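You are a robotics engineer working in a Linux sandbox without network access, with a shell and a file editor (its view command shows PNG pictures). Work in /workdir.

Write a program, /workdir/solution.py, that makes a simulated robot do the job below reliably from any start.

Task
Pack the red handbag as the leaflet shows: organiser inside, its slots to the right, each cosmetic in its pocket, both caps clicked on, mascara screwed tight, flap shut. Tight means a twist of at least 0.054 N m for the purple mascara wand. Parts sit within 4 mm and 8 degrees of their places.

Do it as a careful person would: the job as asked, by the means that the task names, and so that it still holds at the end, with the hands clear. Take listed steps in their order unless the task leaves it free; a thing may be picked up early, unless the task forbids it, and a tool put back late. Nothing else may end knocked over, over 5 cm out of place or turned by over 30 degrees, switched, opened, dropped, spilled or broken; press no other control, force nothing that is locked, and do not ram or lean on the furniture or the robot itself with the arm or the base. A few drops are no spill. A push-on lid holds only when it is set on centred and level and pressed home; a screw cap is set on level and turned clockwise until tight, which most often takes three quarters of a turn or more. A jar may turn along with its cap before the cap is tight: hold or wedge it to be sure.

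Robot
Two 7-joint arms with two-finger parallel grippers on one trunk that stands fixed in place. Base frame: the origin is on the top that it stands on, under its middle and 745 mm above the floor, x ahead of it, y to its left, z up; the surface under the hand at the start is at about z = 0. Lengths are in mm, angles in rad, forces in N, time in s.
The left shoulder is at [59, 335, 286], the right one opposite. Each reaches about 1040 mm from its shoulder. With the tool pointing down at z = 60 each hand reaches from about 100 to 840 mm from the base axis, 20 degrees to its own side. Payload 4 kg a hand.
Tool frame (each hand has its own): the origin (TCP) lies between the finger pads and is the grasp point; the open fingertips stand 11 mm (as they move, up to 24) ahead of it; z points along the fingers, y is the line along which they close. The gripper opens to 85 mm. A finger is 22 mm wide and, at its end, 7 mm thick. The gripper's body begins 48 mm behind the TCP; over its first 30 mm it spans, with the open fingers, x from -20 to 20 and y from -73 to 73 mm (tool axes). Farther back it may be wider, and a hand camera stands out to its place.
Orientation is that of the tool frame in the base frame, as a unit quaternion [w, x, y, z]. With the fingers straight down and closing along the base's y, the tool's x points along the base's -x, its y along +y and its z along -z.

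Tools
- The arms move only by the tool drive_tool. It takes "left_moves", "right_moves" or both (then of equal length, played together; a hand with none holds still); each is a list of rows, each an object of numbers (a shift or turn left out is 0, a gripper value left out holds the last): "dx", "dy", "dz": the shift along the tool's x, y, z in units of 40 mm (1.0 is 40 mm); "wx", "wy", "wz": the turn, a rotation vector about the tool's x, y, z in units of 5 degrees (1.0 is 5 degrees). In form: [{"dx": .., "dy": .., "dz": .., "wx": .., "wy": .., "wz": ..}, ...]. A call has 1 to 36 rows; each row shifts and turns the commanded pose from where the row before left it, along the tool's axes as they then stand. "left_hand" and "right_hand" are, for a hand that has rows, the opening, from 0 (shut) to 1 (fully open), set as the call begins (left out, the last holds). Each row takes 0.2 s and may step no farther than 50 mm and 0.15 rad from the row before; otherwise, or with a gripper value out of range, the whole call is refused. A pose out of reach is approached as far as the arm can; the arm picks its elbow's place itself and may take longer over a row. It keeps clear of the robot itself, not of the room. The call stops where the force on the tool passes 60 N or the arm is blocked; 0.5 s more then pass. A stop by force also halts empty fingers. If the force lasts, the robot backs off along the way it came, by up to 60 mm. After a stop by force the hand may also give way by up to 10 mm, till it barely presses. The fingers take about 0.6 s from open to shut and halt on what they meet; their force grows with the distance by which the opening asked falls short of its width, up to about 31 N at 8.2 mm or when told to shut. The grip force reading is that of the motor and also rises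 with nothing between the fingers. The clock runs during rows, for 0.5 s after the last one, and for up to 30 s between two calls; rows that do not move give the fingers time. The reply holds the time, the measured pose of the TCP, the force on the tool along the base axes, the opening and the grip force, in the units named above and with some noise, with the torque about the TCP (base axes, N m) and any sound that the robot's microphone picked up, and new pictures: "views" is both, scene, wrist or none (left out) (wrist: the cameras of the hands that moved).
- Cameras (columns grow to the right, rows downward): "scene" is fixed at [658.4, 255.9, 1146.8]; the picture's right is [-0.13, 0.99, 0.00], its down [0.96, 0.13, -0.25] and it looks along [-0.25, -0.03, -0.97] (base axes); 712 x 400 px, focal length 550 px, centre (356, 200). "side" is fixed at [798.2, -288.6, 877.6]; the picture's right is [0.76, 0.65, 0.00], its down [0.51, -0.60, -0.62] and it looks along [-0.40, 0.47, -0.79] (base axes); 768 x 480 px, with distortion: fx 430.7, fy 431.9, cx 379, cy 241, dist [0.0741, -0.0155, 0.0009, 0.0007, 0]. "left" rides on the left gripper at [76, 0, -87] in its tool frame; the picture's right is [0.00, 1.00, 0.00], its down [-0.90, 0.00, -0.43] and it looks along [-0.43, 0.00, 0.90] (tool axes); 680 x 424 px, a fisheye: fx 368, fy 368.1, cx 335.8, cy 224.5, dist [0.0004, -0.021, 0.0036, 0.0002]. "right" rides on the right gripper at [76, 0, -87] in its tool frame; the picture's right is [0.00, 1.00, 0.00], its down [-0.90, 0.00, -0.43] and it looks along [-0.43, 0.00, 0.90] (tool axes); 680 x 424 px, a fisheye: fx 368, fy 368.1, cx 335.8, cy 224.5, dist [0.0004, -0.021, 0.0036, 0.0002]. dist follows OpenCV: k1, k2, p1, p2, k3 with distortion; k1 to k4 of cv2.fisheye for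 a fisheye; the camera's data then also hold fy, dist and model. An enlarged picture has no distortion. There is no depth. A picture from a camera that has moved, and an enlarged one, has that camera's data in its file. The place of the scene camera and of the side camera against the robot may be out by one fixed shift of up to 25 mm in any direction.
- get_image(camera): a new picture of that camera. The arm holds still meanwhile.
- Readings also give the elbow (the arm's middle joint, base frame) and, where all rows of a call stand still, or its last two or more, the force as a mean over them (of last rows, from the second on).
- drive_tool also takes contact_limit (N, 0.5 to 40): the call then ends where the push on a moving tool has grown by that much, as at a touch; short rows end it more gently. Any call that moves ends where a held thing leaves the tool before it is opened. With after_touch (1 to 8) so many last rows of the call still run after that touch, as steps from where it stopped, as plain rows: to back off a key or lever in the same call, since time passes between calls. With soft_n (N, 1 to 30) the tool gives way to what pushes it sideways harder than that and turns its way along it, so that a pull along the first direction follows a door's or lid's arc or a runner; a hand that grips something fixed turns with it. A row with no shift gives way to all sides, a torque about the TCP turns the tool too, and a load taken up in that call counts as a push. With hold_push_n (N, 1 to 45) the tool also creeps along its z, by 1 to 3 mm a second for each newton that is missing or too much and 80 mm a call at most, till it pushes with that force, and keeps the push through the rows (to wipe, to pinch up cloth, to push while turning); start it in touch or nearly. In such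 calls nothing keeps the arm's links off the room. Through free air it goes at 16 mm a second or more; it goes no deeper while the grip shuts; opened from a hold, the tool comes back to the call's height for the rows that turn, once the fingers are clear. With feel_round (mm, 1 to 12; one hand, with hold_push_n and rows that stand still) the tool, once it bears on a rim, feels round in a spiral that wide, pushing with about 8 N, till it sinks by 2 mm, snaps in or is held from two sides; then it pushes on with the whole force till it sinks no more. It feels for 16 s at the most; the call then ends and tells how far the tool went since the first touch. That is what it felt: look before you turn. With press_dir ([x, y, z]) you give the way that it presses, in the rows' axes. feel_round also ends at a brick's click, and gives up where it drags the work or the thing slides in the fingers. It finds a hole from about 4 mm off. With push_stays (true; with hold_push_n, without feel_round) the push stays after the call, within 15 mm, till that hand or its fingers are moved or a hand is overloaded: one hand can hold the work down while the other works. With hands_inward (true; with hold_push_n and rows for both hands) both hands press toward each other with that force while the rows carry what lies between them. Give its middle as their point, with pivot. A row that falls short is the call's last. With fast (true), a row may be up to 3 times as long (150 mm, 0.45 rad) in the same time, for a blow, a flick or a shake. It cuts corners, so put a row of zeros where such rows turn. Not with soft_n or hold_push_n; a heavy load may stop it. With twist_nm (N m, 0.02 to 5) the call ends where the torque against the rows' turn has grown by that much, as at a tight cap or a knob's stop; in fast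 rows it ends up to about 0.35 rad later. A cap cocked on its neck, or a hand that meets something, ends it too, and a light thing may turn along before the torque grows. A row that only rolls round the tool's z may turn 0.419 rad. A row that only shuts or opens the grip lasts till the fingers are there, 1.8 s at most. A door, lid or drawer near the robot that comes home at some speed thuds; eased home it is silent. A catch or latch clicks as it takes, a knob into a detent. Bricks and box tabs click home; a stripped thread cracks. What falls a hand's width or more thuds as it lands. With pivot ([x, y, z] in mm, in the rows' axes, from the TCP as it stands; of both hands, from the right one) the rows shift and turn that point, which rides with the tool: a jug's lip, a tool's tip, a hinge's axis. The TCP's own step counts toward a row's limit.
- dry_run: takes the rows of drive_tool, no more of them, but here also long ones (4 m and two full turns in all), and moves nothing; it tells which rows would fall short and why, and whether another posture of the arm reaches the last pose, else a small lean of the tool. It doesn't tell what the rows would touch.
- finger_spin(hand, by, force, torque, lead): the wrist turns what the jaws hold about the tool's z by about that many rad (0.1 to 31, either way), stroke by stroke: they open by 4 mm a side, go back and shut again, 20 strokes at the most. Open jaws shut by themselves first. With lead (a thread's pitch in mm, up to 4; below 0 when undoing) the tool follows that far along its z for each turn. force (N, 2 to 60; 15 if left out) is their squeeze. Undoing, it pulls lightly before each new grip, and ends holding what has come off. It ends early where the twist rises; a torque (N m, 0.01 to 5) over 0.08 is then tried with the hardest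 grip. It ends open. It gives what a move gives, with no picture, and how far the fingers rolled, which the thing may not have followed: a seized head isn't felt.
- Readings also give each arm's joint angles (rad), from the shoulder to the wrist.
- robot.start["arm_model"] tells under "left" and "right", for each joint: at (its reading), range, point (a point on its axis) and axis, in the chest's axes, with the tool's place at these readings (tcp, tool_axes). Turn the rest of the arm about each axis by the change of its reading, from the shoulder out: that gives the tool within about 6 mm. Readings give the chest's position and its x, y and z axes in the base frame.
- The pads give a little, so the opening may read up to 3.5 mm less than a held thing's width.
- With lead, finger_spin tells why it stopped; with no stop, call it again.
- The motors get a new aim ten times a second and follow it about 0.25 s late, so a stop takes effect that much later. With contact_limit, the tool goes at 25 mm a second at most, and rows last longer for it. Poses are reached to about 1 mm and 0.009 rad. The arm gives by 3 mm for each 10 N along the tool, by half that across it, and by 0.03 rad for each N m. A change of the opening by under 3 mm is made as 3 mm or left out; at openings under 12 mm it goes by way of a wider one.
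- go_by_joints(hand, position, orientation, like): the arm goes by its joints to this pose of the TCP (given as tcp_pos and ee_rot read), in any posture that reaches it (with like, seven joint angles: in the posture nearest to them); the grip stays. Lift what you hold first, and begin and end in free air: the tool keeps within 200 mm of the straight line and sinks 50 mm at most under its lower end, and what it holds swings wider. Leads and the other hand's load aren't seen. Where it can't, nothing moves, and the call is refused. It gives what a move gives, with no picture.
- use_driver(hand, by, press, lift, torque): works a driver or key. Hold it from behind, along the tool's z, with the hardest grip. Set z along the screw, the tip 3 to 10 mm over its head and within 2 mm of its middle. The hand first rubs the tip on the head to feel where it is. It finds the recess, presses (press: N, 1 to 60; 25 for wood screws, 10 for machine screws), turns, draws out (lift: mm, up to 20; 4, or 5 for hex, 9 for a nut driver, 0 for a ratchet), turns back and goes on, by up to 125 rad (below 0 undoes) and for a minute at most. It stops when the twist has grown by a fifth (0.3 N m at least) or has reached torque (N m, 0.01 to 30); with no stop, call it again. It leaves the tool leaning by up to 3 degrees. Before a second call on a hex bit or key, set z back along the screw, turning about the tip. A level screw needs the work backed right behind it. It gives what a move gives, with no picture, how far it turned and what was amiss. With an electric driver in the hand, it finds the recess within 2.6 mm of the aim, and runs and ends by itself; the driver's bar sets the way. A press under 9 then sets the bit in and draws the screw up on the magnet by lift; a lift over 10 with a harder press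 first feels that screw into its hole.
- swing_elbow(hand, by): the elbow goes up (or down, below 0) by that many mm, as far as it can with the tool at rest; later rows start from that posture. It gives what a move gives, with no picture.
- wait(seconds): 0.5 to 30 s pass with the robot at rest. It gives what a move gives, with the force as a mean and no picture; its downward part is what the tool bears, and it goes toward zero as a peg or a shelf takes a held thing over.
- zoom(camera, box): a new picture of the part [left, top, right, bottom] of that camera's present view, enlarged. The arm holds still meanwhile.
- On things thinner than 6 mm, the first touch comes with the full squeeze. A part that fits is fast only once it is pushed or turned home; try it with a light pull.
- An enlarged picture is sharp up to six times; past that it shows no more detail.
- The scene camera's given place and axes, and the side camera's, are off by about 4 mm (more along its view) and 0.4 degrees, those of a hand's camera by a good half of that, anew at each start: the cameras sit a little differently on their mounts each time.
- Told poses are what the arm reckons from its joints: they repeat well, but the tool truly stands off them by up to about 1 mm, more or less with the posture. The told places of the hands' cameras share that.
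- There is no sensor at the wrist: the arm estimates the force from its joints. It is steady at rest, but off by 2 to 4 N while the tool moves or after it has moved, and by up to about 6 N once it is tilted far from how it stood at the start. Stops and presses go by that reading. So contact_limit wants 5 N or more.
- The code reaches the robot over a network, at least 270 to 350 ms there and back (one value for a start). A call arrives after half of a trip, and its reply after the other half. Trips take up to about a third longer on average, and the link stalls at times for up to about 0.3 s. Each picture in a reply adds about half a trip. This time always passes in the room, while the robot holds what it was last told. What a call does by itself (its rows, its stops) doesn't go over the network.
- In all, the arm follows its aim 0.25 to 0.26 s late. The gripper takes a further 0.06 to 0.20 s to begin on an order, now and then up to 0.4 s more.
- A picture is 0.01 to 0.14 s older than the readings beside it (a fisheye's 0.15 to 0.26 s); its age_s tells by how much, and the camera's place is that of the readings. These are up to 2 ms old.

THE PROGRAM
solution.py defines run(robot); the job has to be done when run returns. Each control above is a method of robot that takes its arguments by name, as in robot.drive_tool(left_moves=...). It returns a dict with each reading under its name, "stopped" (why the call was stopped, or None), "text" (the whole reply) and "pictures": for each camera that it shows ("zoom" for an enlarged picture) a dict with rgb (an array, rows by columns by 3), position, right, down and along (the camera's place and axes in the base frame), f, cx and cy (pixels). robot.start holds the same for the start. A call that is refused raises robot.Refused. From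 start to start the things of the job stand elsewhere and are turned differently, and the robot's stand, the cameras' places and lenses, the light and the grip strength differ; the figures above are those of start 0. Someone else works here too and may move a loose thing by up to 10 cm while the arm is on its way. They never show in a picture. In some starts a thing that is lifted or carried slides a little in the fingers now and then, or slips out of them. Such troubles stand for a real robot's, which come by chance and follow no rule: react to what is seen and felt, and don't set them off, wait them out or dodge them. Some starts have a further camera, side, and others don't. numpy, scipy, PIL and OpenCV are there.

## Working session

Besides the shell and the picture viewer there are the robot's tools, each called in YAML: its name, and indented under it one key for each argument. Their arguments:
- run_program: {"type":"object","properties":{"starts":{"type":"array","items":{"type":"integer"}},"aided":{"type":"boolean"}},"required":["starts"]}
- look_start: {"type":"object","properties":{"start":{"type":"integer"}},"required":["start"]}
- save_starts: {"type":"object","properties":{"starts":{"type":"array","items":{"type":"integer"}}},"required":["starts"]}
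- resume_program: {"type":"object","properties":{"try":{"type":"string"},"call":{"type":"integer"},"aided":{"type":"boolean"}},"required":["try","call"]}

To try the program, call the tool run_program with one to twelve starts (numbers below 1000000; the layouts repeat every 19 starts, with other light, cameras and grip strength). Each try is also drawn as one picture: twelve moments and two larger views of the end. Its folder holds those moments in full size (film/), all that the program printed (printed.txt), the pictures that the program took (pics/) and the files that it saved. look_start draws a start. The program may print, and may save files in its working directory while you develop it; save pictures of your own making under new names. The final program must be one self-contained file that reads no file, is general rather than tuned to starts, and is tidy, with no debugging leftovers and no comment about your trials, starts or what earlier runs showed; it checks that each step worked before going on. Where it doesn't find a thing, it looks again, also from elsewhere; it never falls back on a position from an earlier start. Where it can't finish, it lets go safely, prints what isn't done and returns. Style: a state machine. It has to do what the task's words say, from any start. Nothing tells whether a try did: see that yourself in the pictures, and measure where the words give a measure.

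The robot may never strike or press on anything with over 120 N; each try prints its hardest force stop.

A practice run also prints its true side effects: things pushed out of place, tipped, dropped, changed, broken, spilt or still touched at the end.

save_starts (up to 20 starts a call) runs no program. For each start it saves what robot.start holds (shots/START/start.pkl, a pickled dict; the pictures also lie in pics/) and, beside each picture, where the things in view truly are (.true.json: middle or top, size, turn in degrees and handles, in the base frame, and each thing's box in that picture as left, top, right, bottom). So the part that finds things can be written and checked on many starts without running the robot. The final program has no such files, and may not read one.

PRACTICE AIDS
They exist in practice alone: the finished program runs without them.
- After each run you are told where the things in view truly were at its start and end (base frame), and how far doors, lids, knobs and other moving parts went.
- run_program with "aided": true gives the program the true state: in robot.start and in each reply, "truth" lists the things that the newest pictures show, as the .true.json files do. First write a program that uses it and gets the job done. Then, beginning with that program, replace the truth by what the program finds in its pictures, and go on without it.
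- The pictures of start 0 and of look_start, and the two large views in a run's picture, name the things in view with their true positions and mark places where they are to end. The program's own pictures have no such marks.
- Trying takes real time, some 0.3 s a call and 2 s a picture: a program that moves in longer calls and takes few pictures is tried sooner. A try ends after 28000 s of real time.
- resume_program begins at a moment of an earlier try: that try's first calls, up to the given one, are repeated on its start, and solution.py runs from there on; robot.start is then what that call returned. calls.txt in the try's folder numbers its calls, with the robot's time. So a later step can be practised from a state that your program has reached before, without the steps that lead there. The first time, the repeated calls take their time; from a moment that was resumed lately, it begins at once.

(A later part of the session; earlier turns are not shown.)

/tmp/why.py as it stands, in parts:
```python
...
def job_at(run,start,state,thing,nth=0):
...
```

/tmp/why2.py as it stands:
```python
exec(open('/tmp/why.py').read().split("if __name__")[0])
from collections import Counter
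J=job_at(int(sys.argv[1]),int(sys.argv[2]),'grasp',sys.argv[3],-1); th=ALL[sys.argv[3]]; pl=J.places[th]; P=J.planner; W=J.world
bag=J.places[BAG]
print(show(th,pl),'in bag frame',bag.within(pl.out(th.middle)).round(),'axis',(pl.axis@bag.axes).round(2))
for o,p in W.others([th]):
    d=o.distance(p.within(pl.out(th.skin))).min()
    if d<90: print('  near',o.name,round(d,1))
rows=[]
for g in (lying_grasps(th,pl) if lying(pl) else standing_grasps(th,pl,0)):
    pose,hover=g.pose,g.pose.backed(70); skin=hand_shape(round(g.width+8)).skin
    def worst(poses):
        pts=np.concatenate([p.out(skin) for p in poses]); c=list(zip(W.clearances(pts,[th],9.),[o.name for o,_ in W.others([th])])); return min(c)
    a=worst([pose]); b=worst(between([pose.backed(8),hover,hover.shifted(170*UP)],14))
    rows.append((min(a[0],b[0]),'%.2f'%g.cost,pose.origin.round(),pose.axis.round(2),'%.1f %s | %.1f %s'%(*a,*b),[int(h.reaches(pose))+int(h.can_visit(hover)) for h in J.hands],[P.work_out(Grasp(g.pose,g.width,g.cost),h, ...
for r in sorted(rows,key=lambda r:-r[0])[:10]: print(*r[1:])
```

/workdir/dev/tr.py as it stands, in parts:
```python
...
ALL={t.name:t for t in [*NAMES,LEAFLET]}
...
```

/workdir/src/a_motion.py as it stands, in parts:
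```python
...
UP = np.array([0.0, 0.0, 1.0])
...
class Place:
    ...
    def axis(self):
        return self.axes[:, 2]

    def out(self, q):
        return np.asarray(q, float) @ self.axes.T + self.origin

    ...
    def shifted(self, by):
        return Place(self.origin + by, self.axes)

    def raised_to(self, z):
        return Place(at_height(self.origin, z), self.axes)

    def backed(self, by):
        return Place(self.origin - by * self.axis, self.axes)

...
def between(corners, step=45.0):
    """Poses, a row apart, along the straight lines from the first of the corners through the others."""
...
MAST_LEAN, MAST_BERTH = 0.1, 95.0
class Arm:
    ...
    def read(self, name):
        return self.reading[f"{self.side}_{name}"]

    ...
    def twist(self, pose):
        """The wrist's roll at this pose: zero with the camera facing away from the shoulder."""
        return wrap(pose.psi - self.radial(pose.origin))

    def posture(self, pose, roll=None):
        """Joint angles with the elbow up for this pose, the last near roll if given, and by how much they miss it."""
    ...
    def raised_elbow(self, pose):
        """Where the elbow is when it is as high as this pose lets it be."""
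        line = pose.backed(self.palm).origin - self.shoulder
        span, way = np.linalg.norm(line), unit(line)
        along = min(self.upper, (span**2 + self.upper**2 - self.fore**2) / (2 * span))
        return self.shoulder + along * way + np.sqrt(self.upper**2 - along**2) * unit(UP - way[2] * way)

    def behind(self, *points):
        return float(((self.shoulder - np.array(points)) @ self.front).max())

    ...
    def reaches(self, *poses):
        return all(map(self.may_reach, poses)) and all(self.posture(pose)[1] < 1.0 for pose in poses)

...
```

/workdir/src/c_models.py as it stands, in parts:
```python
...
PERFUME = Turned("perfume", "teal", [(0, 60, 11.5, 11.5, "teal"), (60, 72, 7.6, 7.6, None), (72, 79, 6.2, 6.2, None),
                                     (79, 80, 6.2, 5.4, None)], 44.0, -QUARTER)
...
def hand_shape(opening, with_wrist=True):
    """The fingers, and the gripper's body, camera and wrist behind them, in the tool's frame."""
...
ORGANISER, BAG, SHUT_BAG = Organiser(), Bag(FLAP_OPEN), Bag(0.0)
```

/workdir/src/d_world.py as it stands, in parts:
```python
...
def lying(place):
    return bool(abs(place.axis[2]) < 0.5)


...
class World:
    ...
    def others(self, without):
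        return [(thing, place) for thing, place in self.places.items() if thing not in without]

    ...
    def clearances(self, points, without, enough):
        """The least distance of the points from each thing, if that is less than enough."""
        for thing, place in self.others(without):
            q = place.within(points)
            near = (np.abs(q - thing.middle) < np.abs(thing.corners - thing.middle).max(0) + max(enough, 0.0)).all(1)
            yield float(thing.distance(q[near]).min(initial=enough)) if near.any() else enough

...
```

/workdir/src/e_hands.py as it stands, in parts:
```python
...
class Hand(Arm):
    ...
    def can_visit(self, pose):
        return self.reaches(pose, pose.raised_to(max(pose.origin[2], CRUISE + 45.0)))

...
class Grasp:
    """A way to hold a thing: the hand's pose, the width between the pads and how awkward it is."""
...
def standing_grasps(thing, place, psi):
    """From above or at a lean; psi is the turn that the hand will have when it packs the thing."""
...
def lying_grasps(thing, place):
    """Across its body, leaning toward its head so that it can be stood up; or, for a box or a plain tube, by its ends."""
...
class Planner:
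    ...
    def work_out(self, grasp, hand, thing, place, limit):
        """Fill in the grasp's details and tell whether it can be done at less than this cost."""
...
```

```bash
cd /workdir && cat dev/hooks.py; cat /tmp/sub.py; ls runs | grep -E "start(10|29|48|67|86|105|124|143|162|181)$"
```

```text
"""dev only: run the job with logging"""
import sys; sys.path.insert(0,'/workdir/dev')
import time,traceback
exec(open('/workdir/dev/tr.py').read())
def wrap_log(cls,name,fmt):
    f=getattr(cls,name)
    def g(self,*a,**k):
        t0=time.process_time(); r=f(self,*a,**k); m=fmt(self,r,*a,**k)
        if m: log('   ',name,m,'(%.1fs)'%(time.process_time()-t0))
        return r
    setattr(cls,name,g)
DEPTH=[0]
def quiet(cls,name):
    f=getattr(cls,name)
    def g(self,*a,**k):
        DEPTH[0]+=1
        try: return f(self,*a,**k)
        finally: DEPTH[0]-=1
    setattr(cls,name,g)
ROBOT=[None]; OV=[0]
def tr(th):
    t=ROBOT[0].truth.get(NAMES.get(th)) if ROBOT[0] else None
    return '' if not t else 'TRUE %s %s t%s'%(t['centre'],t['yaw'],t['tilt'])
def draw(W,view,pairs,tag):
    g=[]
    for th,pl in pairs: g+=W.outline(th,pl,view,True)
    im=overlay(view,g); cv2.putText(im,tag,(5,20),0,.6,(0,255,255),2); cv2.imwrite('ov%03d.jpg'%OV[0],im); OV[0]+=1
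    return 'ov%03d'%(OV[0]-1)
for n in ('search','oriented'): quiet(World,n)
quiet(Planner,'plan')
wrap_log(World,'search',lambda W,r,views,th,*a,**k:'%s -> %s %.2f %s'%(th.name,show(th,r[0]),r[1],tr(th)))
wrap_log(World,'refit',lambda W,r,views,th,g,*a,**k:None if DEPTH[0] else '%s share %.2f moved %s %s %s'%(show(th,r[0]),r[1],(r[0].origin-g.origin).round(1),tr(th),draw(W,views[-1],[(th,r[0])],'%s %.2f'%(th.name,r[1])) if views else ''))
wrap_log(World,'borne_out',lambda W,r,views,th,*a,**k:None if DEPTH[0] else '%s %.2f'%(th.name,r))
wrap_log(World,'hollowness',lambda W,r,view,th,pl:'%s %s %s'%(th.name,r,draw(W,view,[(th,pl)],'hollow')))
def plan_text(P,r,th,pl,*a,**k):
    if DEPTH[0]: return
    if r is None: return 'none'
    return '%s %s cost %.2f direct %s tcp %s psi %.0f axis %s open %.0f out %d landing %s'%(th.name,r.hand.side,r.cost,r.direct,r.pose.origin.round(),np.degrees(r.pose.psi),r.pose.axis.round(2),r.opening,len(r.way_out),show(th,r.landing))
wrap_log(Planner,'plan',plan_text)
def terr(h,th,old):
    t=ROBOT[0].truth.get(NAMES.get(th))
    if not t: return ''
    e=h.pose.within(t['centre'])-old.out(th.middle)
    return '%s true-old(tool) %s tilt %s'%('SLID' if np.linalg.norm(e)>3.2 or 2<t['tilt']<45 else '',e.round(1),t['tilt'])
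_ch=Hand.check_hold
def check_hold(self,view):
    old=self.hold; t0=time.process_time(); _ch(self,view); th=self.thing; pl=self.pose@self.hold
    sh=self.world.fit([view],th,pl,self.pose,[.01,0,0,0,0,0],(.6,))[1]; ag=self.world.borne_out([view],th,pl,0.) if 0 else self.world.agreement(self.world.patches([view],th,pl),pl,0.)
    log('    hold',th.name,'shift',(self.hold.origin-old.origin).round(1),'turn',np.degrees(unrot(self.hold.axes@old.axes.T)).round(1),'share %.2f agree %.2f'%(sh,ag),terr(self,th,old),draw(self.world,view,[(th,pl)],'hold'),'(%.1fs)'%(time.process_time()-t0))
Hand.check_hold=check_hold
def state_hook(name):
    f=getattr(Job,name)
    def g(self):
        log('==',name.upper(),self.thing and self.thing.name,'call',ROBOT[0].n,'t',ROBOT[0].last['t'])
        ROBOT[0].snap(self,name)
        if STOP and STOP(self,name): raise SystemExit
        try: return f(self)
        except Trouble as e: log('!! TROUBLE',e); raise
    setattr(Job,name,g)
STOP=None
for st in State:
    if st is not State.END: state_hook(st.name.lower())
def snap(s,job,name):
    d=dict(state=name,call=s.n,places={th.name:(pl.origin,pl.axes) for th,pl in job.places.items()},cams={h.side:(h.camera.mount.copy(),h.camera.grey,h.camera.balanced,h.parked) for h in job.hands},
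      packed=[t.name for t in job.packed],sure=[t.name for t in job.sure],thing=job.thing and job.thing.name,hand=job.hand.side,calibrated=job.calibrated,
      hold=job.hand.thing and (job.hand.hold.origin,job.hand.hold.axes,job.hand.width))
    with open('states.pkl','ab') as f: pickle.dump(d,f)
Log.snap=snap
def dev_run(robot):
    pickle.dump({k:v for k,v in robot.start.items()},open('start.pkl','wb')); robot=ROBOT[0]=Log(robot)
    try: Job(robot).run()
    except SystemExit: pass
    except Exception: log(traceback.format_exc()); print(traceback.format_exc()[-900:])
    log('END t',robot.last['t'],'calls',robot.n,'cpu %.0f'%time.process_time())
def restore(robot,run,start,call=None,state=None):
    """a Job as it stood at the last snapshot at or before the call"""
    robot=ROBOT[0]=Log(robot); now=robot.start
    f=folder(run,start)+'/start.pkl'
    robot.start=pickle.load(open(f if os.path.exists(f) else '/workdir/shots/%d/start.pkl'%start,'rb'))
    J=Job(robot); d=[x for x in states(run,start) if x['call']<=call and state in(None,x['state'])][-1]
    for n,(o,a) in d['places'].items():
        if n in ALL: J.places[ALL[n]]=Place(o,a)
    H={h.side:h for h in J.hands}
    for k,h in H.items():
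        h.camera.mount,h.camera.grey,h.camera.balanced,h.parked=d['cams'][k]; h.reading=now
    J.packed=[ALL[n] for n in d['packed']]; J.sure={ALL[n] for n in d['sure']}; J.thing=ALL.get(d['thing']); J.hand=H[d['hand']]; J.calibrated=d['calibrated']
    if d['hold']:
        J.hand.thing=J.thing; J.hand.hold=Place(*d['hold'][:2]); J.hand.width=d['hold'][2]; J.plan=Grasp(None,0,0,True)
    robot.n=call; robot.last=now
    return J
def rel(J):
    J.hand.look(); T=ROBOT[0].truth; w,t=T['purple mascara wand'],T['purple mascara']
    return 'rel %d wand %s %s tube %s'%((t['yaw']-w['yaw'])%360,w['yaw'],w['foot_top_z'],t['yaw'])

_fo=Arm.follow
def follow(self,poses,*a,**k):
    j=np.array(self.read("joint angles")); n=ROBOT[0].n
    for pose in poses:
        for _ in range(3):
            tool,points,axes=self.forward(j); sl=np.r_[np.cross(axes,tool.origin-points).T/1000,axes.T]
            j=j+sl.T@np.linalg.solve(sl@sl.T+1e-4*np.eye(6),np.r_[(pose.origin-tool.origin)/1000,unrot(pose.axes@tool.axes.T)])
    r=_fo(self,poses,*a,**k); e=np.array(self.read('elbow'))
    if r and ROBOT[0].n==n+1 and np.linalg.norm(points[3]-e)>40: log('    ELBOW sim',points[3].round(),j,'real',self.read('joint angles'))
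    if self.behind(e)>120: log('    BEHIND',round(self.behind(e)))
    return r
Arm.follow=follow

_fo2=Arm.follow
def follow2(self,poses,*a,**k):
    if BAG in self.world.places and LEAFLET in self.world.places:
        pts=np.concatenate([self.bulk(o) for o in (self.opening,k.get('opening')) if o is not None])
        sw=np.concatenate([p.out(pts) for p in between([self.pose]+list(poses),8.0)])
        q=self.world.places[BAG].within(sw); d=min(s.distance(q).min() for s in BAG.solids[1:])
        if d<12 and 'contact_limit' not in k: log('    NEAR flap %.0f'%d)
        if len(poses)>6 and np.linalg.norm((poses[-1].origin-self.pose.origin)[:2])>60:
            for (th,_),c in zip(self.world.others([self.thing]),self.world.clearances(sw,[self.thing],10.)):
                if c<10: log('    NEAR',th.name,'%.0f'%c)
    return _fo2(self,poses,*a,**k)
Arm.follow=follow2
A,B,C,D,E,F=['/workdir/src/'+n for n in ('a_motion.py','b_view.py','c_models.py','d_world.py','e_hands.py','f_job.py')]
def sub(f,a,b,n=1):
    s=open(f).read(); assert s.count(a)>=1,(f,a); assert n==0 or s.count(a)==n,(f,a,s.count(a)); open(f,'w').write(s.replace(a,b))
def block(f,a,b,new):
    s=open(f).read(); i=s.index(a); j=s.index(b,i+1); open(f,'w').write(s[:i]+new+s[j:])
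026_start29
030_start10
031_start10
032_start10
037_start48
038_start48
039_start48
040_start10
040_start48
041_start48
044_start48
045_start86
047_start105
048_start105
049_start105
057_start162
060_start162
062_start181
```

```bash
cd /workdir && cat > solution.py <<'E'
exec(open('/workdir/dev/hooks.py').read())
STOP=lambda job,name: PERFUME in job.packed
run=dev_run
E
cat /tmp/why.py; grep -h "plan perfume" runs/0[3-6]*_start{10,48,86,105,162}/log.txt | head -40 | cut -c1-220
```

```text
import sys,time; sys.path.insert(0,'/workdir/dev')
exec(open('/workdir/dev/tr.py').read())
def job_at(run,start,state,thing,nth=0):
    first=pickle.load(open(folder(run,start)+'/start.pkl','rb'))
    class R:
        start=first
        class Refused(Exception): pass
    d=[x for x in states(run,start) if x['state']==state and x['thing']==thing][nth]
    J=Job(R())
    for n,(o,a) in d['places'].items():
        if n in ALL: J.places[ALL[n]]=Place(o,a)
    J.face(J.places[BAG]); J.packed=[ALL[n] for n in d['packed']]
    return J
def text(g): return None if g is None else '%s cost %.2f tcp %s axis %s open %.0f out %d landing %s'%(g.hand.side,g.cost,g.pose.origin.round(),g.pose.axis.round(2),g.opening,len(g.way_out),show(g.thing,g.landing))
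if __name__=='__main__':
    J=job_at(int(sys.argv[1]),int(sys.argv[2]),'grasp',sys.argv[3]); th=ALL[sys.argv[3]]; pl=J.places[th]; P=J.planner; W=J.world
    for g in lying_grasps(th,pl):
      for h in J.hands:
        pose,hover=g.pose,g.pose.backed(70); skin=hand_shape(round(g.width+8)).skin
        if W.room(skin,[pose],[th],2.)<-3: continue
        if not h.may_reach(pose) and h is J.hands[0]: continue
        wrist=pose.backed(h.palm).origin
        print(h.side[0],'%.2f'%g.cost,pose.origin.round(),pose.axis.round(2),'may',h.may_reach(pose),h.may_reach(hover),h.may_reach(hover.raised_to(195)),'behind %.0f mast %.0f'%(h.behind(h.raised_elbow(pose),wrist),np.hypot(*np.linspace(h.shoulder, hover.backed(h.palm).origin, 12).T[:2]).min()),'room %.1f %.1f'%(W.room(skin,[pose],[th],9.),W.room(skin,[pose.backed(8),hover,hover.shifted(170*UP)],[th],9.)),'ok',P.work_out(g,h,th,pl,99),'%.2f'%g.cost)
    plan perfume left cost 2.60 direct False tcp [300. 325.  64.] psi -91 axis [-0.01 -0.5  -0.87] open 37 out 1 landing perfume [216.2 104.   62. ] 154.1 (1.0s)
    plan perfume left cost 2.61 direct False tcp [300. 326.  64.] psi -91 axis [-0.01 -0.5  -0.87] open 37 out 1 landing perfume [215.7 104.2  62. ] 154.1 (1.1s)
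    plan perfume left cost 0.00 direct True tcp [216. 104.  90.] psi -136 axis [ 0.  0. -1.] open 37 out 1 landing None (0.1s)
    plan perfume cap left cost 0.00 direct True tcp [366.  -8.  56.] psi -136 axis [ 0.  0. -1.] open 37 out 1 landing None (0.1s)
    plan perfume left cost 2.60 direct False tcp [298. 323.  64.] psi -91 axis [-0.01 -0.5  -0.87] open 37 out 1 landing perfume [216.2 104.   62. ] 153.9 (0.8s)
    plan perfume left cost 0.00 direct True tcp [216. 104.  90.] psi -136 axis [ 0.  0. -1.] open 37 out 1 landing None (0.2s)
    plan perfume cap left cost 0.00 direct True tcp [366.  -8.  56.] psi -136 axis [ 0.  0. -1.] open 37 out 1 landing None (0.1s)
    plan perfume left cost 2.61 direct False tcp [298. 323.  64.] psi -91 axis [-0.01 -0.5  -0.87] open 37 out 1 landing perfume [216.4 104.2  62. ] 153.9 (0.7s)
    plan perfume left cost 0.00 direct True tcp [216. 104.  90.] psi -136 axis [ 0.  0. -1.] open 37 out 1 landing None (0.2s)
    plan perfume cap left cost 0.00 direct True tcp [366.  -8.  56.] psi -136 axis [ 0.  0. -1.] open 37 out 1 landing None (0.1s)
    plan perfume left cost 2.67 direct False tcp [300. 323.  64.] psi -91 axis [-0.01 -0.5  -0.87] open 37 out 1 landing perfume [215.4 100.9  62. ] 154.1 (1.4s)
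    plan perfume left cost 0.00 direct True tcp [215. 101.  90.] psi -136 axis [ 0.  0. -1.] open 37 out 1 landing None (0.2s)
    plan perfume cap left cost 0.00 direct True tcp [366. -11.  56.] psi -136 axis [ 0.  0. -1.] open 37 out 1 landing None (0.1s)
    plan perfume left cost 2.61 direct False tcp [300. 324.  64.] psi -91 axis [-0.01 -0.5  -0.87] open 37 out 1 landing perfume [217.  102.7  62. ] 153.7 (1.3s)
    plan perfume left cost 0.00 direct True tcp [217. 103.  90.] psi -136 axis [ 0.  0. -1.] open 37 out 1 landing None (0.2s)
    plan perfume cap left cost 0.00 direct True tcp [367. -10.  56.] psi -136 axis [ 0.  0. -1.] open 37 out 1 landing None (0.1s)
    plan perfume left cost 2.65 direct False tcp [300. 324.  64.] psi -91 axis [-0.01 -0.5  -0.87] open 37 out 1 landing perfume [218.3 103.5  62. ] 153.7 (0.7s)
    plan perfume left cost 0.00 direct True tcp [218. 104.  90.] psi -136 axis [ 0.  0. -1.] open 37 out 1 landing None (0.1s)
    plan perfume left cost 0.00 direct True tcp [280. 118.  90.] psi -136 axis [ 0.  0. -1.] open 37 out 1 landing None (0.1s)
    plan perfume cap left cost 0.00 direct True tcp [368.  -9.  56.] psi -136 axis [ 0.  0. -1.] open 37 out 1 landing None (0.1s)
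    plan perfume left cost 2.60 direct False tcp [300. 324.  64.] psi -91 axis [-0.01 -0.5  -0.87] open 37 out 1 landing perfume [217.3 102.9  62. ] 153.7 (0.8s)
    plan perfume left cost 0.00 direct True tcp [217. 103.  90.] psi -136 axis [ 0.  0. -1.] open 37 out 1 landing None (0.1s)
    plan perfume left cost 4.27 direct False tcp [303. 325.  64.] psi -106 axis [-0.14 -0.48 -0.87] open 31 out 3 landing perfume [215.6 102.9  62. ] 174.1 (0.7s)
    plan perfume left cost 0.00 direct True tcp [158.  47.  90.] psi -136 axis [ 0.  0. -1.] open 37 out 1 landing None (0.2s)
    plan perfume left cost 0.00 direct True tcp [158.  47.  90.] psi -136 axis [ 0.  0. -1.] open 37 out 1 landing None (0.2s)
    plan perfume cap left cost 0.00 direct True tcp [366.  -9.  56.] psi -136 axis [ 0.  0. -1.] open 37 out 1 landing None (0.1s)
```

run_program:
  starts: [181]
  aided: true

```text
start 181: the program ran to its end; ended at 269 s after 112 calls; force stops 0; side effects: none; picture: runs/063_start181/film.png
truly, at the start (base frame, mm): red handbag middle [437.0, 191.0, 80.0], turned 44.0 degrees; beige organiser middle [178.0, 87.0, 72.0], turned 44.0 degrees; gold lipstick middle [210.0, -49.0, 46.0], turned 44.0 degrees; purple mascara middle [260.0, -1.0, 41.0], turned 44.0 degrees; teal perfume spray middle [300.0, 313.0, 40.0], turned -170.0 degrees; orange serum bottle middle [622.0, 287.0, 69.0], turned 44.0 degrees; pink highlighter carton middle [560.0, 380.0, 46.0], turned 44.0 degrees; black blusher compact middle [617.0, 435.0, 40.0], turned 44.0 degrees; gold lipstick cap middle [265.0, -107.0, 31.0], turned 44.0 degrees; purple mascara wand middle [316.0, -58.0, 70.0], turned 44.0 degrees; teal perfume cap middle [366.0, -10.0, 35.0],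 turned 44.0 degrees; red handbag flap middle [360.0, 270.0, 163.0], turned to 172.0 degrees (shut 0.0, open 172.0); steel wand stand middle [316.0, -58.0, 49.0], turned 44.0 degrees; white work board middle [430.0, 198.0, 11.0], turned 44.0 degrees; handbag leaflet middle [289.0, 597.0, 133.0], turned 50.0 degrees
truly, at the end (base frame, mm): red handbag middle [437.0, 191.0, 80.0], turned 44.0 degrees; beige organiser middle [437.0, 191.0, 78.0], turned 44.0 degrees; gold lipstick middle [210.0, -49.0, 46.0], turned 44.0 degrees; purple mascara middle [260.0, -1.0, 41.0], turned 44.0 degrees; teal perfume spray middle [300.0, 313.0, 40.0], turned -170.0 degrees; orange serum bottle middle [622.0, 287.0, 69.0], turned 44.0 degrees; pink highlighter carton middle [560.0, 380.0, 46.0], turned 44.0 degrees; black blusher compact middle [617.0, 435.0, 40.0], turned 44.0 degrees; gold lipstick cap middle [265.0, -107.0, 31.0], turned 44.0 degrees; purple mascara wand middle [316.0, -58.0, 70.0], turned 44.0 degrees; teal perfume cap middle [366.0, -10.0, 35.0], turned 44.0 degrees; handbag leaflet middle [289.0, 597.0, 133.0], turned 50.0 degrees; red handbag flap middle [360.0, 270.0, 163.0], turned to 172.0 degrees (shut 0.0, open 172.0)
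truly, parts that move: red handbag flap turns from 0 (shut) to 172 (open) degrees: 172 at the start, 172 to 172 on the way, 172 at the end
grasp: no hand can get at the perfume
sweep: the perfume can't be pushed into the open
grasp: no hand can get at the perfume
sweep: the perfume can't be pushed into the open
grasp: no hand can get at the perfume
sweep: the perfume can't be pushed into the open
grasp: no hand can get at the perfume
sweep: the perfume can't be pushed into the open
Not done: perfume, mascara, lipstick, perfume cap, lipstick cap, mascara wand, blusher compact, highlighter carton, serum, flap.
```

```bash
cd /workdir && cp old/sol_062.py solution.py; grep -v "^ #" runs/063_start181/log.txt | cut -c1-200 | head -120; python3 /tmp/why2.py 63 181 perfume
```

```text
== SURVEY organiser call 0 t 0.0
    search handbag -> handbag [411.2 231.  120.6] -45.9 0.95 TRUE [437.0, 191.0, 80.0] 44.0 t0 (0.9s)
    search handbag -> handbag [424.7 229.9 120.6] -46.2 0.96 TRUE [437.0, 191.0, 80.0] 44.0 t0 (1.1s)
    search handbag -> handbag [405.1 228.5 120.6] -45.6 0.90 TRUE [437.0, 191.0, 80.0] 44.0 t0 (0.4s)
    refit work board [431.1 199.2  11. ] -45.6 share 0.53 moved [-1.7 -1.   0. ] TRUE [430.0, 198.0, 11.0] 44.0 t0 ov000 (0.1s)
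    borne_out perfume 0.00 (0.0s)
    borne_out mascara 0.78 (0.0s)
    borne_out lipstick 0.71 (0.0s)
    borne_out perfume cap 0.88 (0.0s)
    borne_out lipstick cap 0.80 (0.0s)
    borne_out mascara wand 0.79 (0.0s)
    borne_out blusher compact 0.73 (0.0s)
    borne_out highlighter carton 0.79 (0.0s)
    borne_out serum 0.70 (0.0s)
    search organiser -> organiser [185.4  88.2  72. ] -45.8 0.89 TRUE [178.0, 87.0, 72.0] 44.0 t0 (1.5s)
    search perfume -> perfume [311.9  48.4  50. ] -45.6 0.17 TRUE [300.0, 313.0, 40.0] -170.0 t0 (0.4s)
    search perfume -> perfume [299.4 314.1  40. ] 0.0 0.76 TRUE [300.0, 313.0, 40.0] -170.0 t0 (1.2s)
== CALIBRATE organiser call 16 t 44.4
    borne_out organiser 0.85 (0.0s)
    borne_out organiser 0.85 (0.0s)
    borne_out organiser 0.86 (0.0s)
    search organiser -> organiser [181.1  88.5  72. ] -45.7 0.85 TRUE [178.0, 87.0, 72.0] 44.0 t0 (0.4s)
    refit organiser [178.8  85.2  72. ] -45.7 share 0.90 moved [-2.3 -3.3  0. ] TRUE [178.0, 87.0, 72.0] 44.0 t0 ov001 (0.1s)
    refit handbag [404.1 225.4 120.6] -45.6 share 0.93 moved [-0.9 -3.1  0. ] TRUE [437.0, 191.0, 80.0] 44.0 t0 ov002 (0.0s)
    refit work board [431.2 195.7  11. ] -45.6 share 0.67 moved [ 0.1 -3.5  0. ] TRUE [430.0, 198.0, 11.0] 44.0 t0 ov003 (0.1s)
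    refit highlighter carton [562.  381.7  46. ] -45.4 share 0.63 moved [-1.2  0.3  0. ] TRUE [560.0, 380.0, 46.0] 44.0 t0 ov004 (0.0s)
    refit highlighter carton [560.5 378.9  46. ] -43.7 share 0.80 moved [1.5 1.1 0. ] TRUE [560.0, 380.0, 46.0] 44.0 t0 ov005 (0.0s)
    refit highlighter carton [559.6 377.9  46. ] -45.6 share 0.00 moved [0. 0. 0.] TRUE [560.0, 380.0, 46.0] 44.0 t0 ov006 (0.0s)
    refit mascara wand [316.1 -64.   69.5] -45.6 share 0.53 moved [-2.  -1.1  0. ] TRUE [316.0, -58.0, 70.0] 44.0 t0 ov007 (0.0s)
    refit mascara wand [318.9 -61.2  69.5] -45.6 share 0.00 moved [0. 0. 0.] TRUE [316.0, -58.0, 70.0] 44.0 t0 ov008 (0.0s)
    refit mascara wand [317.1 -58.5  69.5] -45.6 share 0.42 moved [-1.   0.7  0. ] TRUE [316.0, -58.0, 70.0] 44.0 t0 ov009 (0.0s)
    refit perfume cap [368.  -12.4  35. ] -45.6 share 0.46 moved [-0.9 -0.5  0. ] TRUE [366.0, -10.0, 35.0] 44.0 t0 ov010 (0.0s)
    refit perfume cap [371.9 -10.1  35. ] -45.6 share 0.40 moved [2.1 0.9 0. ] TRUE [366.0, -10.0, 35.0] 44.0 t0 ov011 (0.0s)
    refit perfume cap [367.5 -12.2  35. ] -45.6 share 0.37 moved [-0.9 -1.4  0. ] TRUE [366.0, -10.0, 35.0] 44.0 t0 ov012 (0.0s)
    refit blusher compact [613.5 428.3  40. ] -45.7 share 0.50 moved [-0.  -0.4  0. ] TRUE [617.0, 435.0, 40.0] 44.0 t0 ov013 (0.0s)
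    refit blusher compact [614.3 429.4  40. ] -45.1 share 0.61 moved [-1.8 -2.1  0. ] TRUE [617.0, 435.0, 40.0] 44.0 t0 ov014 (0.0s)
    refit blusher compact [617.7 434.1  40. ] -45.6 share 0.00 moved [0. 0. 0.] TRUE [617.0, 435.0, 40.0] 44.0 t0 ov015 (0.0s)
    refit serum [625.  286.7  68.5] -45.6 share 0.65 moved [2. 1. 0.] TRUE [622.0, 287.0, 69.0] 44.0 t0 ov016 (0.0s)
    refit serum [623.7 284.6  68.5] -45.6 share 0.64 moved [ 0.2 -1.5  0. ] TRUE [622.0, 287.0, 69.0] 44.0 t0 ov017 (0.0s)
    refit serum [622.6 286.5  68.5] -45.6 share 0.67 moved [2.8 1.7 0. ] TRUE [622.0, 287.0, 69.0] 44.0 t0 ov018 (0.0s)
    refit lipstick [214.3 -50.8  45.5] -45.6 share 0.64 moved [0.2 0.9 0. ] TRUE [210.0, -49.0, 46.0] 44.0 t0 ov019 (0.0s)
    refit lipstick [212.9 -53.   45.5] -45.6 share 0.00 moved [0. 0. 0.] TRUE [210.0, -49.0, 46.0] 44.0 t0 ov020 (0.0s)
    refit lipstick [212.7 -52.1  45.5] -45.6 share 0.49 moved [-0.5  0.5  0. ] TRUE [210.0, -49.0, 46.0] 44.0 t0 ov021 (0.0s)
    refit lipstick cap [ 270.7 -109.2   31. ] -45.6 share 0.73 moved [1.1 0.3 0. ] TRUE [265.0, -107.0, 31.0] 44.0 t0 ov022 (0.0s)
    refit lipstick cap [ 268.9 -110.2   31. ] -45.6 share 0.00 moved [0. 0. 0.] TRUE [265.0, -107.0, 31.0] 44.0 t0 ov023 (0.0s)
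    refit lipstick cap [ 266.6 -108.2   31. ] -45.6 share 0.57 moved [-0.4  1.4  0. ] TRUE [265.0, -107.0, 31.0] 44.0 t0 ov024 (0.0s)
    refit mascara [263.3  -3.4  41. ] -45.6 share 0.71 moved [0.5 0.9 0. ] TRUE [260.0, -1.0, 41.0] 44.0 t0 ov025 (0.0s)
    refit mascara [261.3  -4.7  41. ] -45.6 share 0.50 moved [-0.6  0.5  0. ] TRUE [260.0, -1.0, 41.0] 44.0 t0 ov026 (0.0s)
    refit mascara [261.5  -2.6  41. ] -45.6 share 0.88 moved [ 0.6 -1.9  0. ] TRUE [260.0, -1.0, 41.0] 44.0 t0 ov027 (0.0s)
== CHOOSE organiser call 22 t 57.4
== GRASP organiser call 22 t 57.4
    plan organiser left cost 0.00 direct True tcp [179.  85. 118.] psi -46 axis [ 0.  0. -1.] open 22 out 1 landing None (0.2s)
    refit organiser [178.5  85.2  72. ] -45.7 share 0.92 moved [-0.4 -0.   0. ] TRUE [178.0, 87.0, 72.0] 44.0 t0 ov028 (0.0s)
== INSERT organiser call 28 t 74.1
    hold organiser shift [ 0.1  1.6 -0.1] turn [-0.3  0.  -0.2] share 0.97 agree 0.92  true-old(tool) [ 0.2  1.  -0.4] tilt 1 ov029 (0.3s)
    refit handbag [403.1 226.7 120.6] -45.7 share 0.72 moved [-1.   1.3  0. ] TRUE [437.0, 191.0, 80.0] 44.0 t0 ov030 (0.0s)
== CHECK organiser call 39 t 98.6
== CENTRE organiser call 39 t 98.6
    refit handbag [403.2 226.2 120.6] -45.7 share 0.72 moved [ 0.1 -0.5  0. ] TRUE [437.0, 191.0, 80.0] 44.0 t0 ov031 (0.0s)
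    refit organiser [438.  190.4  78. ] -45.5 share 0.96 moved [ 0.2 -0.7  0. ] TRUE [437.0, 191.0, 78.0] 44.0 t0 ov032 (0.0s)
== CHOOSE organiser call 42 t 101.6
== FIND perfume call 42 t 101.6
    search perfume -> perfume [301.3 313.5  40. ] 0.0 0.91 TRUE [300.0, 313.0, 40.0] -170.0 t0 (2.1s)
    refit perfume [301.2 313.5  40. ] 0.0 share 0.56 moved [-0.  0.  0.] TRUE [300.0, 313.0, 40.0] -170.0 t0 ov033 (0.1s)
== GRASP perfume call 54 t 128.9
    plan none (0.3s)
!! TROUBLE no hand can get at the perfume
== RECOVER perfume call 54 t 128.9
== FIND perfume call 54 t 128.9
    search perfume -> perfume [302.1 312.6  40. ] 0.0 0.71 TRUE [300.0, 313.0, 40.0] -170.0 t0 (0.5s)
    BEHIND 123
    search perfume -> perfume [301.4 312.2  40. ] 0.0 0.91 TRUE [300.0, 313.0, 40.0] -170.0 t0 (1.9s)
    refit perfume [301.1 312.3  40. ] 0.0 share 0.46 moved [-0.2  0.1  0. ] TRUE [300.0, 313.0, 40.0] -170.0 t0 ov034 (0.1s)
== GRASP perfume call 63 t 148.2
    plan none (0.3s)
== SWEEP perfume call 63 t 148.2
!! TROUBLE the perfume can't be pushed into the open
== RECOVER perfume call 63 t 148.2
== FIND perfume call 63 t 148.2
    search perfume -> perfume [302.2 313.2  40. ] 0.0 0.74 TRUE [300.0, 313.0, 40.0] -170.0 t0 (0.5s)
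    search perfume -> perfume [301.2 313.1  40. ] 0.0 0.90 TRUE [300.0, 313.0, 40.0] -170.0 t0 (2.0s)
    refit perfume [301.1 313.1  40. ] 0.0 share 0.47 moved [-0. -0.  0.] TRUE [300.0, 313.0, 40.0] -170.0 t0 ov035 (0.1s)
== GRASP perfume call 71 t 166.8
    plan none (0.3s)
!! TROUBLE no hand can get at the perfume
== RECOVER perfume call 71 t 166.8
== FIND perfume call 71 t 166.8
    search perfume -> perfume [302.1 312.7  40. ] 0.0 0.65 TRUE [300.0, 313.0, 40.0] -170.0 t0 (0.5s)
    search perfume -> perfume [301.2 312.8  40. ] 0.0 0.90 TRUE [300.0, 313.0, 40.0] -170.0 t0 (2.1s)
    refit perfume [301.2 312.6  40. ] 0.0 share 0.49 moved [ 0.  -0.1  0. ] TRUE [300.0, 313.0, 40.0] -170.0 t0 ov036 (0.1s)
== GRASP perfume call 79 t 185.3
    plan none (0.3s)
== SWEEP perfume call 79 t 185.3
!! TROUBLE the perfume can't be pushed into the open
== RECOVER perfume call 79 t 185.3
== FIND perfume call 79 t 185.3
    search perfume -> perfume [301.4 312.7  40. ] 0.0 0.75 TRUE [300.0, 313.0, 40.0] -170.0 t0 (0.4s)
    search perfume -> perfume [301.2 312.7  40. ] 0.0 0.91 TRUE [300.0, 313.0, 40.0] -170.0 t0 (2.1s)
    refit perfume [301.2 312.7  40. ] 0.0 share 0.48 moved [ 0. -0.  0.] TRUE [300.0, 313.0, 40.0] -170.0 t0 ov037 (0.1s)
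== GRASP perfume call 87 t 204.0
    plan none (0.3s)
!! TROUBLE no hand can get at the perfume
== RECOVER perfume call 87 t 204.0
== FIND perfume call 87 t 204.0
    search perfume -> perfume [301.8 312.4  40. ] 0.0 0.77 TRUE [300.0, 313.0, 40.0] -170.0 t0 (0.4s)
    search perfume -> perfume [300.9 313.   40. ] 0.0 0.88 TRUE [300.0, 313.0, 40.0] -170.0 t0 (2.0s)
    refit perfume [300.9 312.9  40. ] 0.0 share 0.46 moved [-0.  -0.1  0. ] TRUE [300.0, 313.0, 40.0] -170.0 t0 ov038 (0.1s)
== GRASP perfume call 95 t 222.9
    plan none (0.3s)
== SWEEP perfume call 95 t 222.9
!! TROUBLE the perfume can't be pushed into the open
== RECOVER perfume call 95 t 222.9
== FIND perfume call 95 t 222.9
    search perfume -> perfume [302.2 312.6  40. ] 0.0 0.73 TRUE [300.0, 313.0, 40.0] -170.0 t0 (0.4s)
    search perfume -> perfume [301.2 313.   40. ] 0.0 0.89 TRUE [300.0, 313.0, 40.0] -170.0 t0 (2.1s)
    refit perfume [301.2 313.1  40. ] 0.0 share 0.51 moved [-0.1  0.1  0. ] TRUE [300.0, 313.0, 40.0] -170.0 t0 ov039 (0.1s)
== GRASP perfume call 103 t 241.5
    plan none (0.3s)
!! TROUBLE no hand can get at the perfume
== RECOVER perfume call 103 t 241.5
perfume [301.4 312.8  40. ] 0.0 in bag frame [-183.  -12.   40.] axis [0. 0. 1.]
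  near handbag 78.5
  near work board 2.8
2.86 [290. 325.  61.] [ 0.5  -0.5  -0.71] 9.0 blusher compact | 9.0 blusher compact [0, 0] [False, False]
2.73 [295. 323.  64.] [ 0.25 -0.43 -0.87] 9.0 blusher compact | 9.0 blusher compact [0, 0] [False, False]
2.55 [296. 318.  66.] [ 0.22 -0.22 -0.95] 9.0 blusher compact | 9.0 blusher compact [0, 0] [False, False]
2.76 [293. 321.  64.] [ 0.35 -0.35 -0.87] 9.0 blusher compact | 9.0 blusher compact [0, 0] [False, False]
3.02 [290. 325.  61.] [ 0.5  -0.5  -0.71] 9.0 blusher compact | 9.0 blusher compact [0, 0] [False, False]
2.52 [298. 319.  66.] [ 0.15 -0.27 -0.95] 8.4 handbag | 9.0 blusher compact [0, 0] [False, False]
2.50 [299. 320.  66.] [ 0.08 -0.3  -0.95] 6.6 handbag | 9.0 blusher compact [0, 0] [False, False]
2.58 [295. 316.  66.] [ 0.27 -0.15 -0.95] 8.1 handbag | 6.3 robot [0, 0] [False, False]
2.99 [293. 327.  61.] [ 0.35 -0.61 -0.71] 7.3 leaflet | 6.0 leaflet [0, 0] [False, False]
2.89 [293. 327.  61.] [ 0.35 -0.61 -0.71] 5.8 leaflet | 5.8 leaflet [0, 0] [False, False]
```

```bash
cd /workdir && cat > /tmp/why3.py <<'E'
exec(open('/tmp/why.py').read().split("if __name__")[0])
J=job_at(int(sys.argv[1]),int(sys.argv[2]),'grasp',sys.argv[3],-1); th=ALL[sys.argv[3]]; pl=J.places[th]; P=J.planner; W=J.world
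bag=J.places[BAG]
def worst(skin,poses):
    pts=np.concatenate([p.out(skin) for p in poses]); return min(zip(W.clearances(pts,[th],9.),[o.name for o,_ in W.others([th])]))
def why(h,pose):
    wrist=pose.backed(h.palm).origin; e=h.raised_elbow(pose)
    x,y,z=np.linspace([h.shoulder,e,wrist],[e,wrist,pose.origin],8).T
    return 'tw %.1f d %.0f beh %.0f mast %.0f ik %.1f'%(h.twist(pose),np.linalg.norm(wrist-h.shoulder),h.behind(e,wrist,pose.origin),np.hypot(x+MAST_LEAN*z,y).min(),h.posture(pose)[1])
rows=[]
for g in (lying_grasps(th,pl) if lying(pl) else standing_grasps(th,pl,bag.yaw+th.holds[0][1])):
    pose,hover=g.pose,g.pose.backed(70); skin=hand_shape(round(g.width+8)).skin
    a=worst(skin,[pose])
    if a[0]<-1: continue
    b=worst(skin,between([pose.backed(8),hover,hover.shifted(170*UP)],14))
    if b[0]<-1: continue
    for h in J.hands:
        print(h.side[0],'%.2f'%g.cost,'psi %.0f'%np.degrees(pose.psi),pose.axis.round(2),'%.1f %s | %.1f %s'%(a[0],a[1][:7],b[0],b[1][:7]),'|',why(h,pose),'|',why(h,hover),'|',why(h,hover.raised_to(195)),h.reaches(pose),h.can_visit(hover),P.work_out(Grasp(g.pose,g.width,g.cost),h,th,pl,99))
E
python3 /tmp/why3.py 63 181 perfume | sort -k1,1 -k2,2n
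```

```text
l 2.31 psi 134 [-0.11  0.11 -0.99] -0.3 handbag | -1.0 handbag | tw 2.4 d 291 beh -142 mast 341 ik 0.0 | tw 2.4 d 327 beh -83 mast 341 ik 0.0 | tw 2.4 d 359 beh -39 mast 341 ik 0.0 True True False
l 2.45 psi 149 [ 0.27 -0.16 -0.95] 8.3 handbag | 7.4 robot | tw 2.7 d 170 beh -77 mast 341 ik 66.7 | tw 2.6 d 198 beh 3 mast 341 ik 49.5 | tw 2.6 d 246 beh 40 mast 295 ik 15.7 False False False
l 2.47 psi 134 [ 0.22 -0.22 -0.95] 9.0 blusher | 9.0 blusher | tw 2.4 d 190 beh -67 mast 341 ik 52.0 | tw 2.3 d 219 beh -7 mast 341 ik 33.7 | tw 2.3 d 263 beh 20 mast 308 ik 1.6 False False False
l 2.50 psi 119 [ 0.15 -0.27 -0.95] 8.3 handbag | 9.0 blusher | tw 2.1 d 214 beh -63 mast 341 ik 34.7 | tw 2.0 d 244 beh -14 mast 341 ik 14.5 | tw 2.0 d 285 beh 8 mast 332 ik 0.0 False False False
l 2.52 psi 104 [ 0.08 -0.3  -0.95] 6.6 handbag | 9.0 blusher | tw 1.9 d 240 beh -65 mast 341 ik 16.5 | tw 1.8 d 271 beh -22 mast 341 ik 0.0 | tw 1.8 d 308 beh -1 mast 341 ik 0.0 False False False
l 2.55 psi 89 [-0.   -0.31 -0.95] 0.7 leaflet | 0.5 leaflet | tw 1.6 d 264 beh -73 mast 341 ik 0.1 | tw 1.5 d 298 beh -33 mast 341 ik 0.0 | tw 1.5 d 332 beh -11 mast 341 ik 0.0 False True False
l 2.58 psi -106 [-0.14 -0.48 -0.87] 1.5 handbag | 0.8 handbag | tw -1.8 d 320 beh -68 mast 341 ik 0.0 | tw -2.0 d 358 beh -40 mast 341 ik 0.0 | tw -2.0 d 385 beh -27 mast 341 ik 0.0 True True False
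l 2.68 psi -46 [ 0.35 -0.36 -0.87] 0.4 handbag | 9.0 blusher | tw -0.8 d 166 beh -10 mast 341 ik 69.3 | tw -0.9 d 193 beh 25 mast 341 ik 54.2 | tw -0.9 d 239 beh 25 mast 315 ik 21.4 False False False
l 2.68 psi 134 [ 0.35 -0.36 -0.87] 9.0 blusher | 9.0 blusher | tw 2.4 d 166 beh -10 mast 341 ik 69.5 | tw 2.3 d 193 beh 25 mast 341 ik 54.2 | tw 2.3 d 239 beh 25 mast 315 ik 21.4 False False False
l 2.71 psi 119 [ 0.24 -0.44 -0.87] 9.0 blusher | 9.0 blusher | tw 2.1 d 208 beh -15 mast 341 ik 39.9 | tw 2.0 d 237 beh 19 mast 341 ik 20.6 | tw 2.0 d 276 beh 19 mast 341 ik 0.1 False False False
l 2.92 psi -61 [ 0.35 -0.62 -0.71] 3.2 leaflet | 3.0 leaflet | tw -1.1 d 226 beh 67 mast 341 ik 28.4 | tw -1.3 d 256 beh 99 mast 341 ik 7.4 | tw -1.3 d 283 beh 99 mast 341 ik 0.1 False False False
l 2.94 psi -46 [ 0.49 -0.51 -0.71] 9.0 blusher | 9.0 blusher | tw -0.8 d 170 beh 114 mast 341 ik 68.1 | tw -1.0 d 197 beh 127 mast 341 ik 52.7 | tw -1.0 d 231 beh 109 mast 341 ik 29.2 False False False
l 2.94 psi 134 [ 0.49 -0.51 -0.71] 9.0 blusher | 9.0 blusher | tw 2.4 d 170 beh 114 mast 341 ik 68.1 | tw 2.2 d 197 beh 127 mast 341 ik 52.8 | tw 2.2 d 231 beh 109 mast 341 ik 29.2 False False False
l 2.97 psi 119 [ 0.35 -0.62 -0.71] 5.4 leaflet | 3.3 leaflet | tw 2.1 d 226 beh 67 mast 341 ik 28.3 | tw 1.9 d 256 beh 99 mast 341 ik 7.5 | tw 1.9 d 283 beh 99 mast 341 ik 0.0 False False False
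r 2.31 psi 134 [-0.11  0.11 -0.99] -0.3 handbag | -1.0 handbag | tw 1.1 d 673 beh 293 mast 234 ik 0.0 | tw 1.1 d 682 beh 282 mast 240 ik 0.0 | tw 1.1 d 698 beh 282 mast 240 ik 0.0 False False False
r 2.45 psi 149 [ 0.27 -0.16 -0.95] 8.3 handbag | 7.4 robot | tw 1.4 d 718 beh 396 mast 169 ik 0.0 | tw 1.3 d 735 beh 417 mast 158 ik 0.0 | tw 1.3 d 750 beh 417 mast 161 ik 9.2 False False False
r 2.47 psi 134 [ 0.22 -0.22 -0.95] 9.0 blusher | 9.0 blusher | tw 1.1 d 742 beh 399 mast 168 ik 4.0 | tw 1.1 d 764 beh 421 mast 163 ik 19.2 | tw 1.1 d 778 beh 421 mast 166 ik 29.5 False False False
r 2.50 psi 119 [ 0.15 -0.27 -0.95] 8.3 handbag | 9.0 blusher | tw 0.9 d 763 beh 396 mast 175 ik 18.7 | tw 0.8 d 788 beh 417 mast 171 ik 36.8 | tw 0.8 d 801 beh 417 mast 174 ik 47.2 False False False
r 2.52 psi 104 [ 0.08 -0.3  -0.95] 6.6 handbag | 9.0 blusher | tw 0.6 d 779 beh 386 mast 183 ik 30.4 | tw 0.6 d 807 beh 404 mast 181 ik 50.7 | tw 0.6 d 820 beh 404 mast 183 ik 61.3 False False False
r 2.55 psi 89 [-0.   -0.31 -0.95] 0.7 leaflet | 0.5 leaflet | tw 0.3 d 790 beh 369 mast 192 ik 38.3 | tw 0.3 d 819 beh 384 mast 192 ik 60.2 | tw 0.3 d 832 beh 384 mast 194 ik 70.9 False False False
r 2.58 psi -106 [-0.14 -0.48 -0.87] 1.5 handbag | 0.8 handbag | tw -3.1 d 856 beh 380 mast 200 ik 89.3 | tw -3.1 d 896 beh 397 mast 201 ik 120.2 | tw -3.1 d 907 beh 397 mast 203 ik 132.6 False False False
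r 2.68 psi -46 [ 0.35 -0.36 -0.87] 0.4 handbag | 9.0 blusher | tw -2.0 d 776 beh 463 mast 146 ik 27.9 | tw -2.1 d 803 beh 498 mast 138 ik 47.8 | tw -2.1 d 816 beh 498 mast 141 ik 57.7 False False False
r 2.68 psi 134 [ 0.35 -0.36 -0.87] 9.0 blusher | 9.0 blusher | tw 1.1 d 776 beh 463 mast 146 ik 27.9 | tw 1.1 d 803 beh 498 mast 138 ik 47.8 | tw 1.1 d 816 beh 498 mast 141 ik 57.7 False False False
r 2.71 psi 119 [ 0.24 -0.44 -0.87] 9.0 blusher | 9.0 blusher | tw 0.9 d 808 beh 457 mast 157 ik 51.3 | tw 0.8 d 840 beh 491 mast 151 ik 75.6 | tw 0.8 d 852 beh 491 mast 154 ik 85.9 False False False
r 2.92 psi -61 [ 0.35 -0.62 -0.71] 3.2 leaflet | 3.0 leaflet | tw -2.3 d 860 beh 524 mast 140 ik 91.3 | tw -2.3 d 901 beh 572 mast 131 ik 122.8 | tw -2.3 d 909 beh 572 mast 135 ik 133.2 False False False
r 2.94 psi -46 [ 0.49 -0.51 -0.71] 9.0 blusher | 9.0 blusher | tw -2.0 d 818 beh 532 mast 124 ik 58.4 | tw -2.1 d 852 beh 581 mast 113 ik 84.0 | tw -2.1 d 861 beh 581 mast 116 ik 92.4 False False False
r 2.94 psi 134 [ 0.49 -0.51 -0.71] 9.0 blusher | 9.0 blusher | tw 1.1 d 818 beh 532 mast 124 ik 58.4 | tw 1.0 d 852 beh 581 mast 113 ik 84.0 | tw 1.0 d 861 beh 581 mast 116 ik 92.4 False False False
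r 2.97 psi 119 [ 0.35 -0.62 -0.71] 5.4 leaflet | 3.3 leaflet | tw 0.8 d 860 beh 524 mast 140 ik 91.3 | tw 0.8 d 901 beh 572 mast 131 ik 122.8 | tw 0.8 d 909 beh 572 mast 135 ik 133.2 False False False
```

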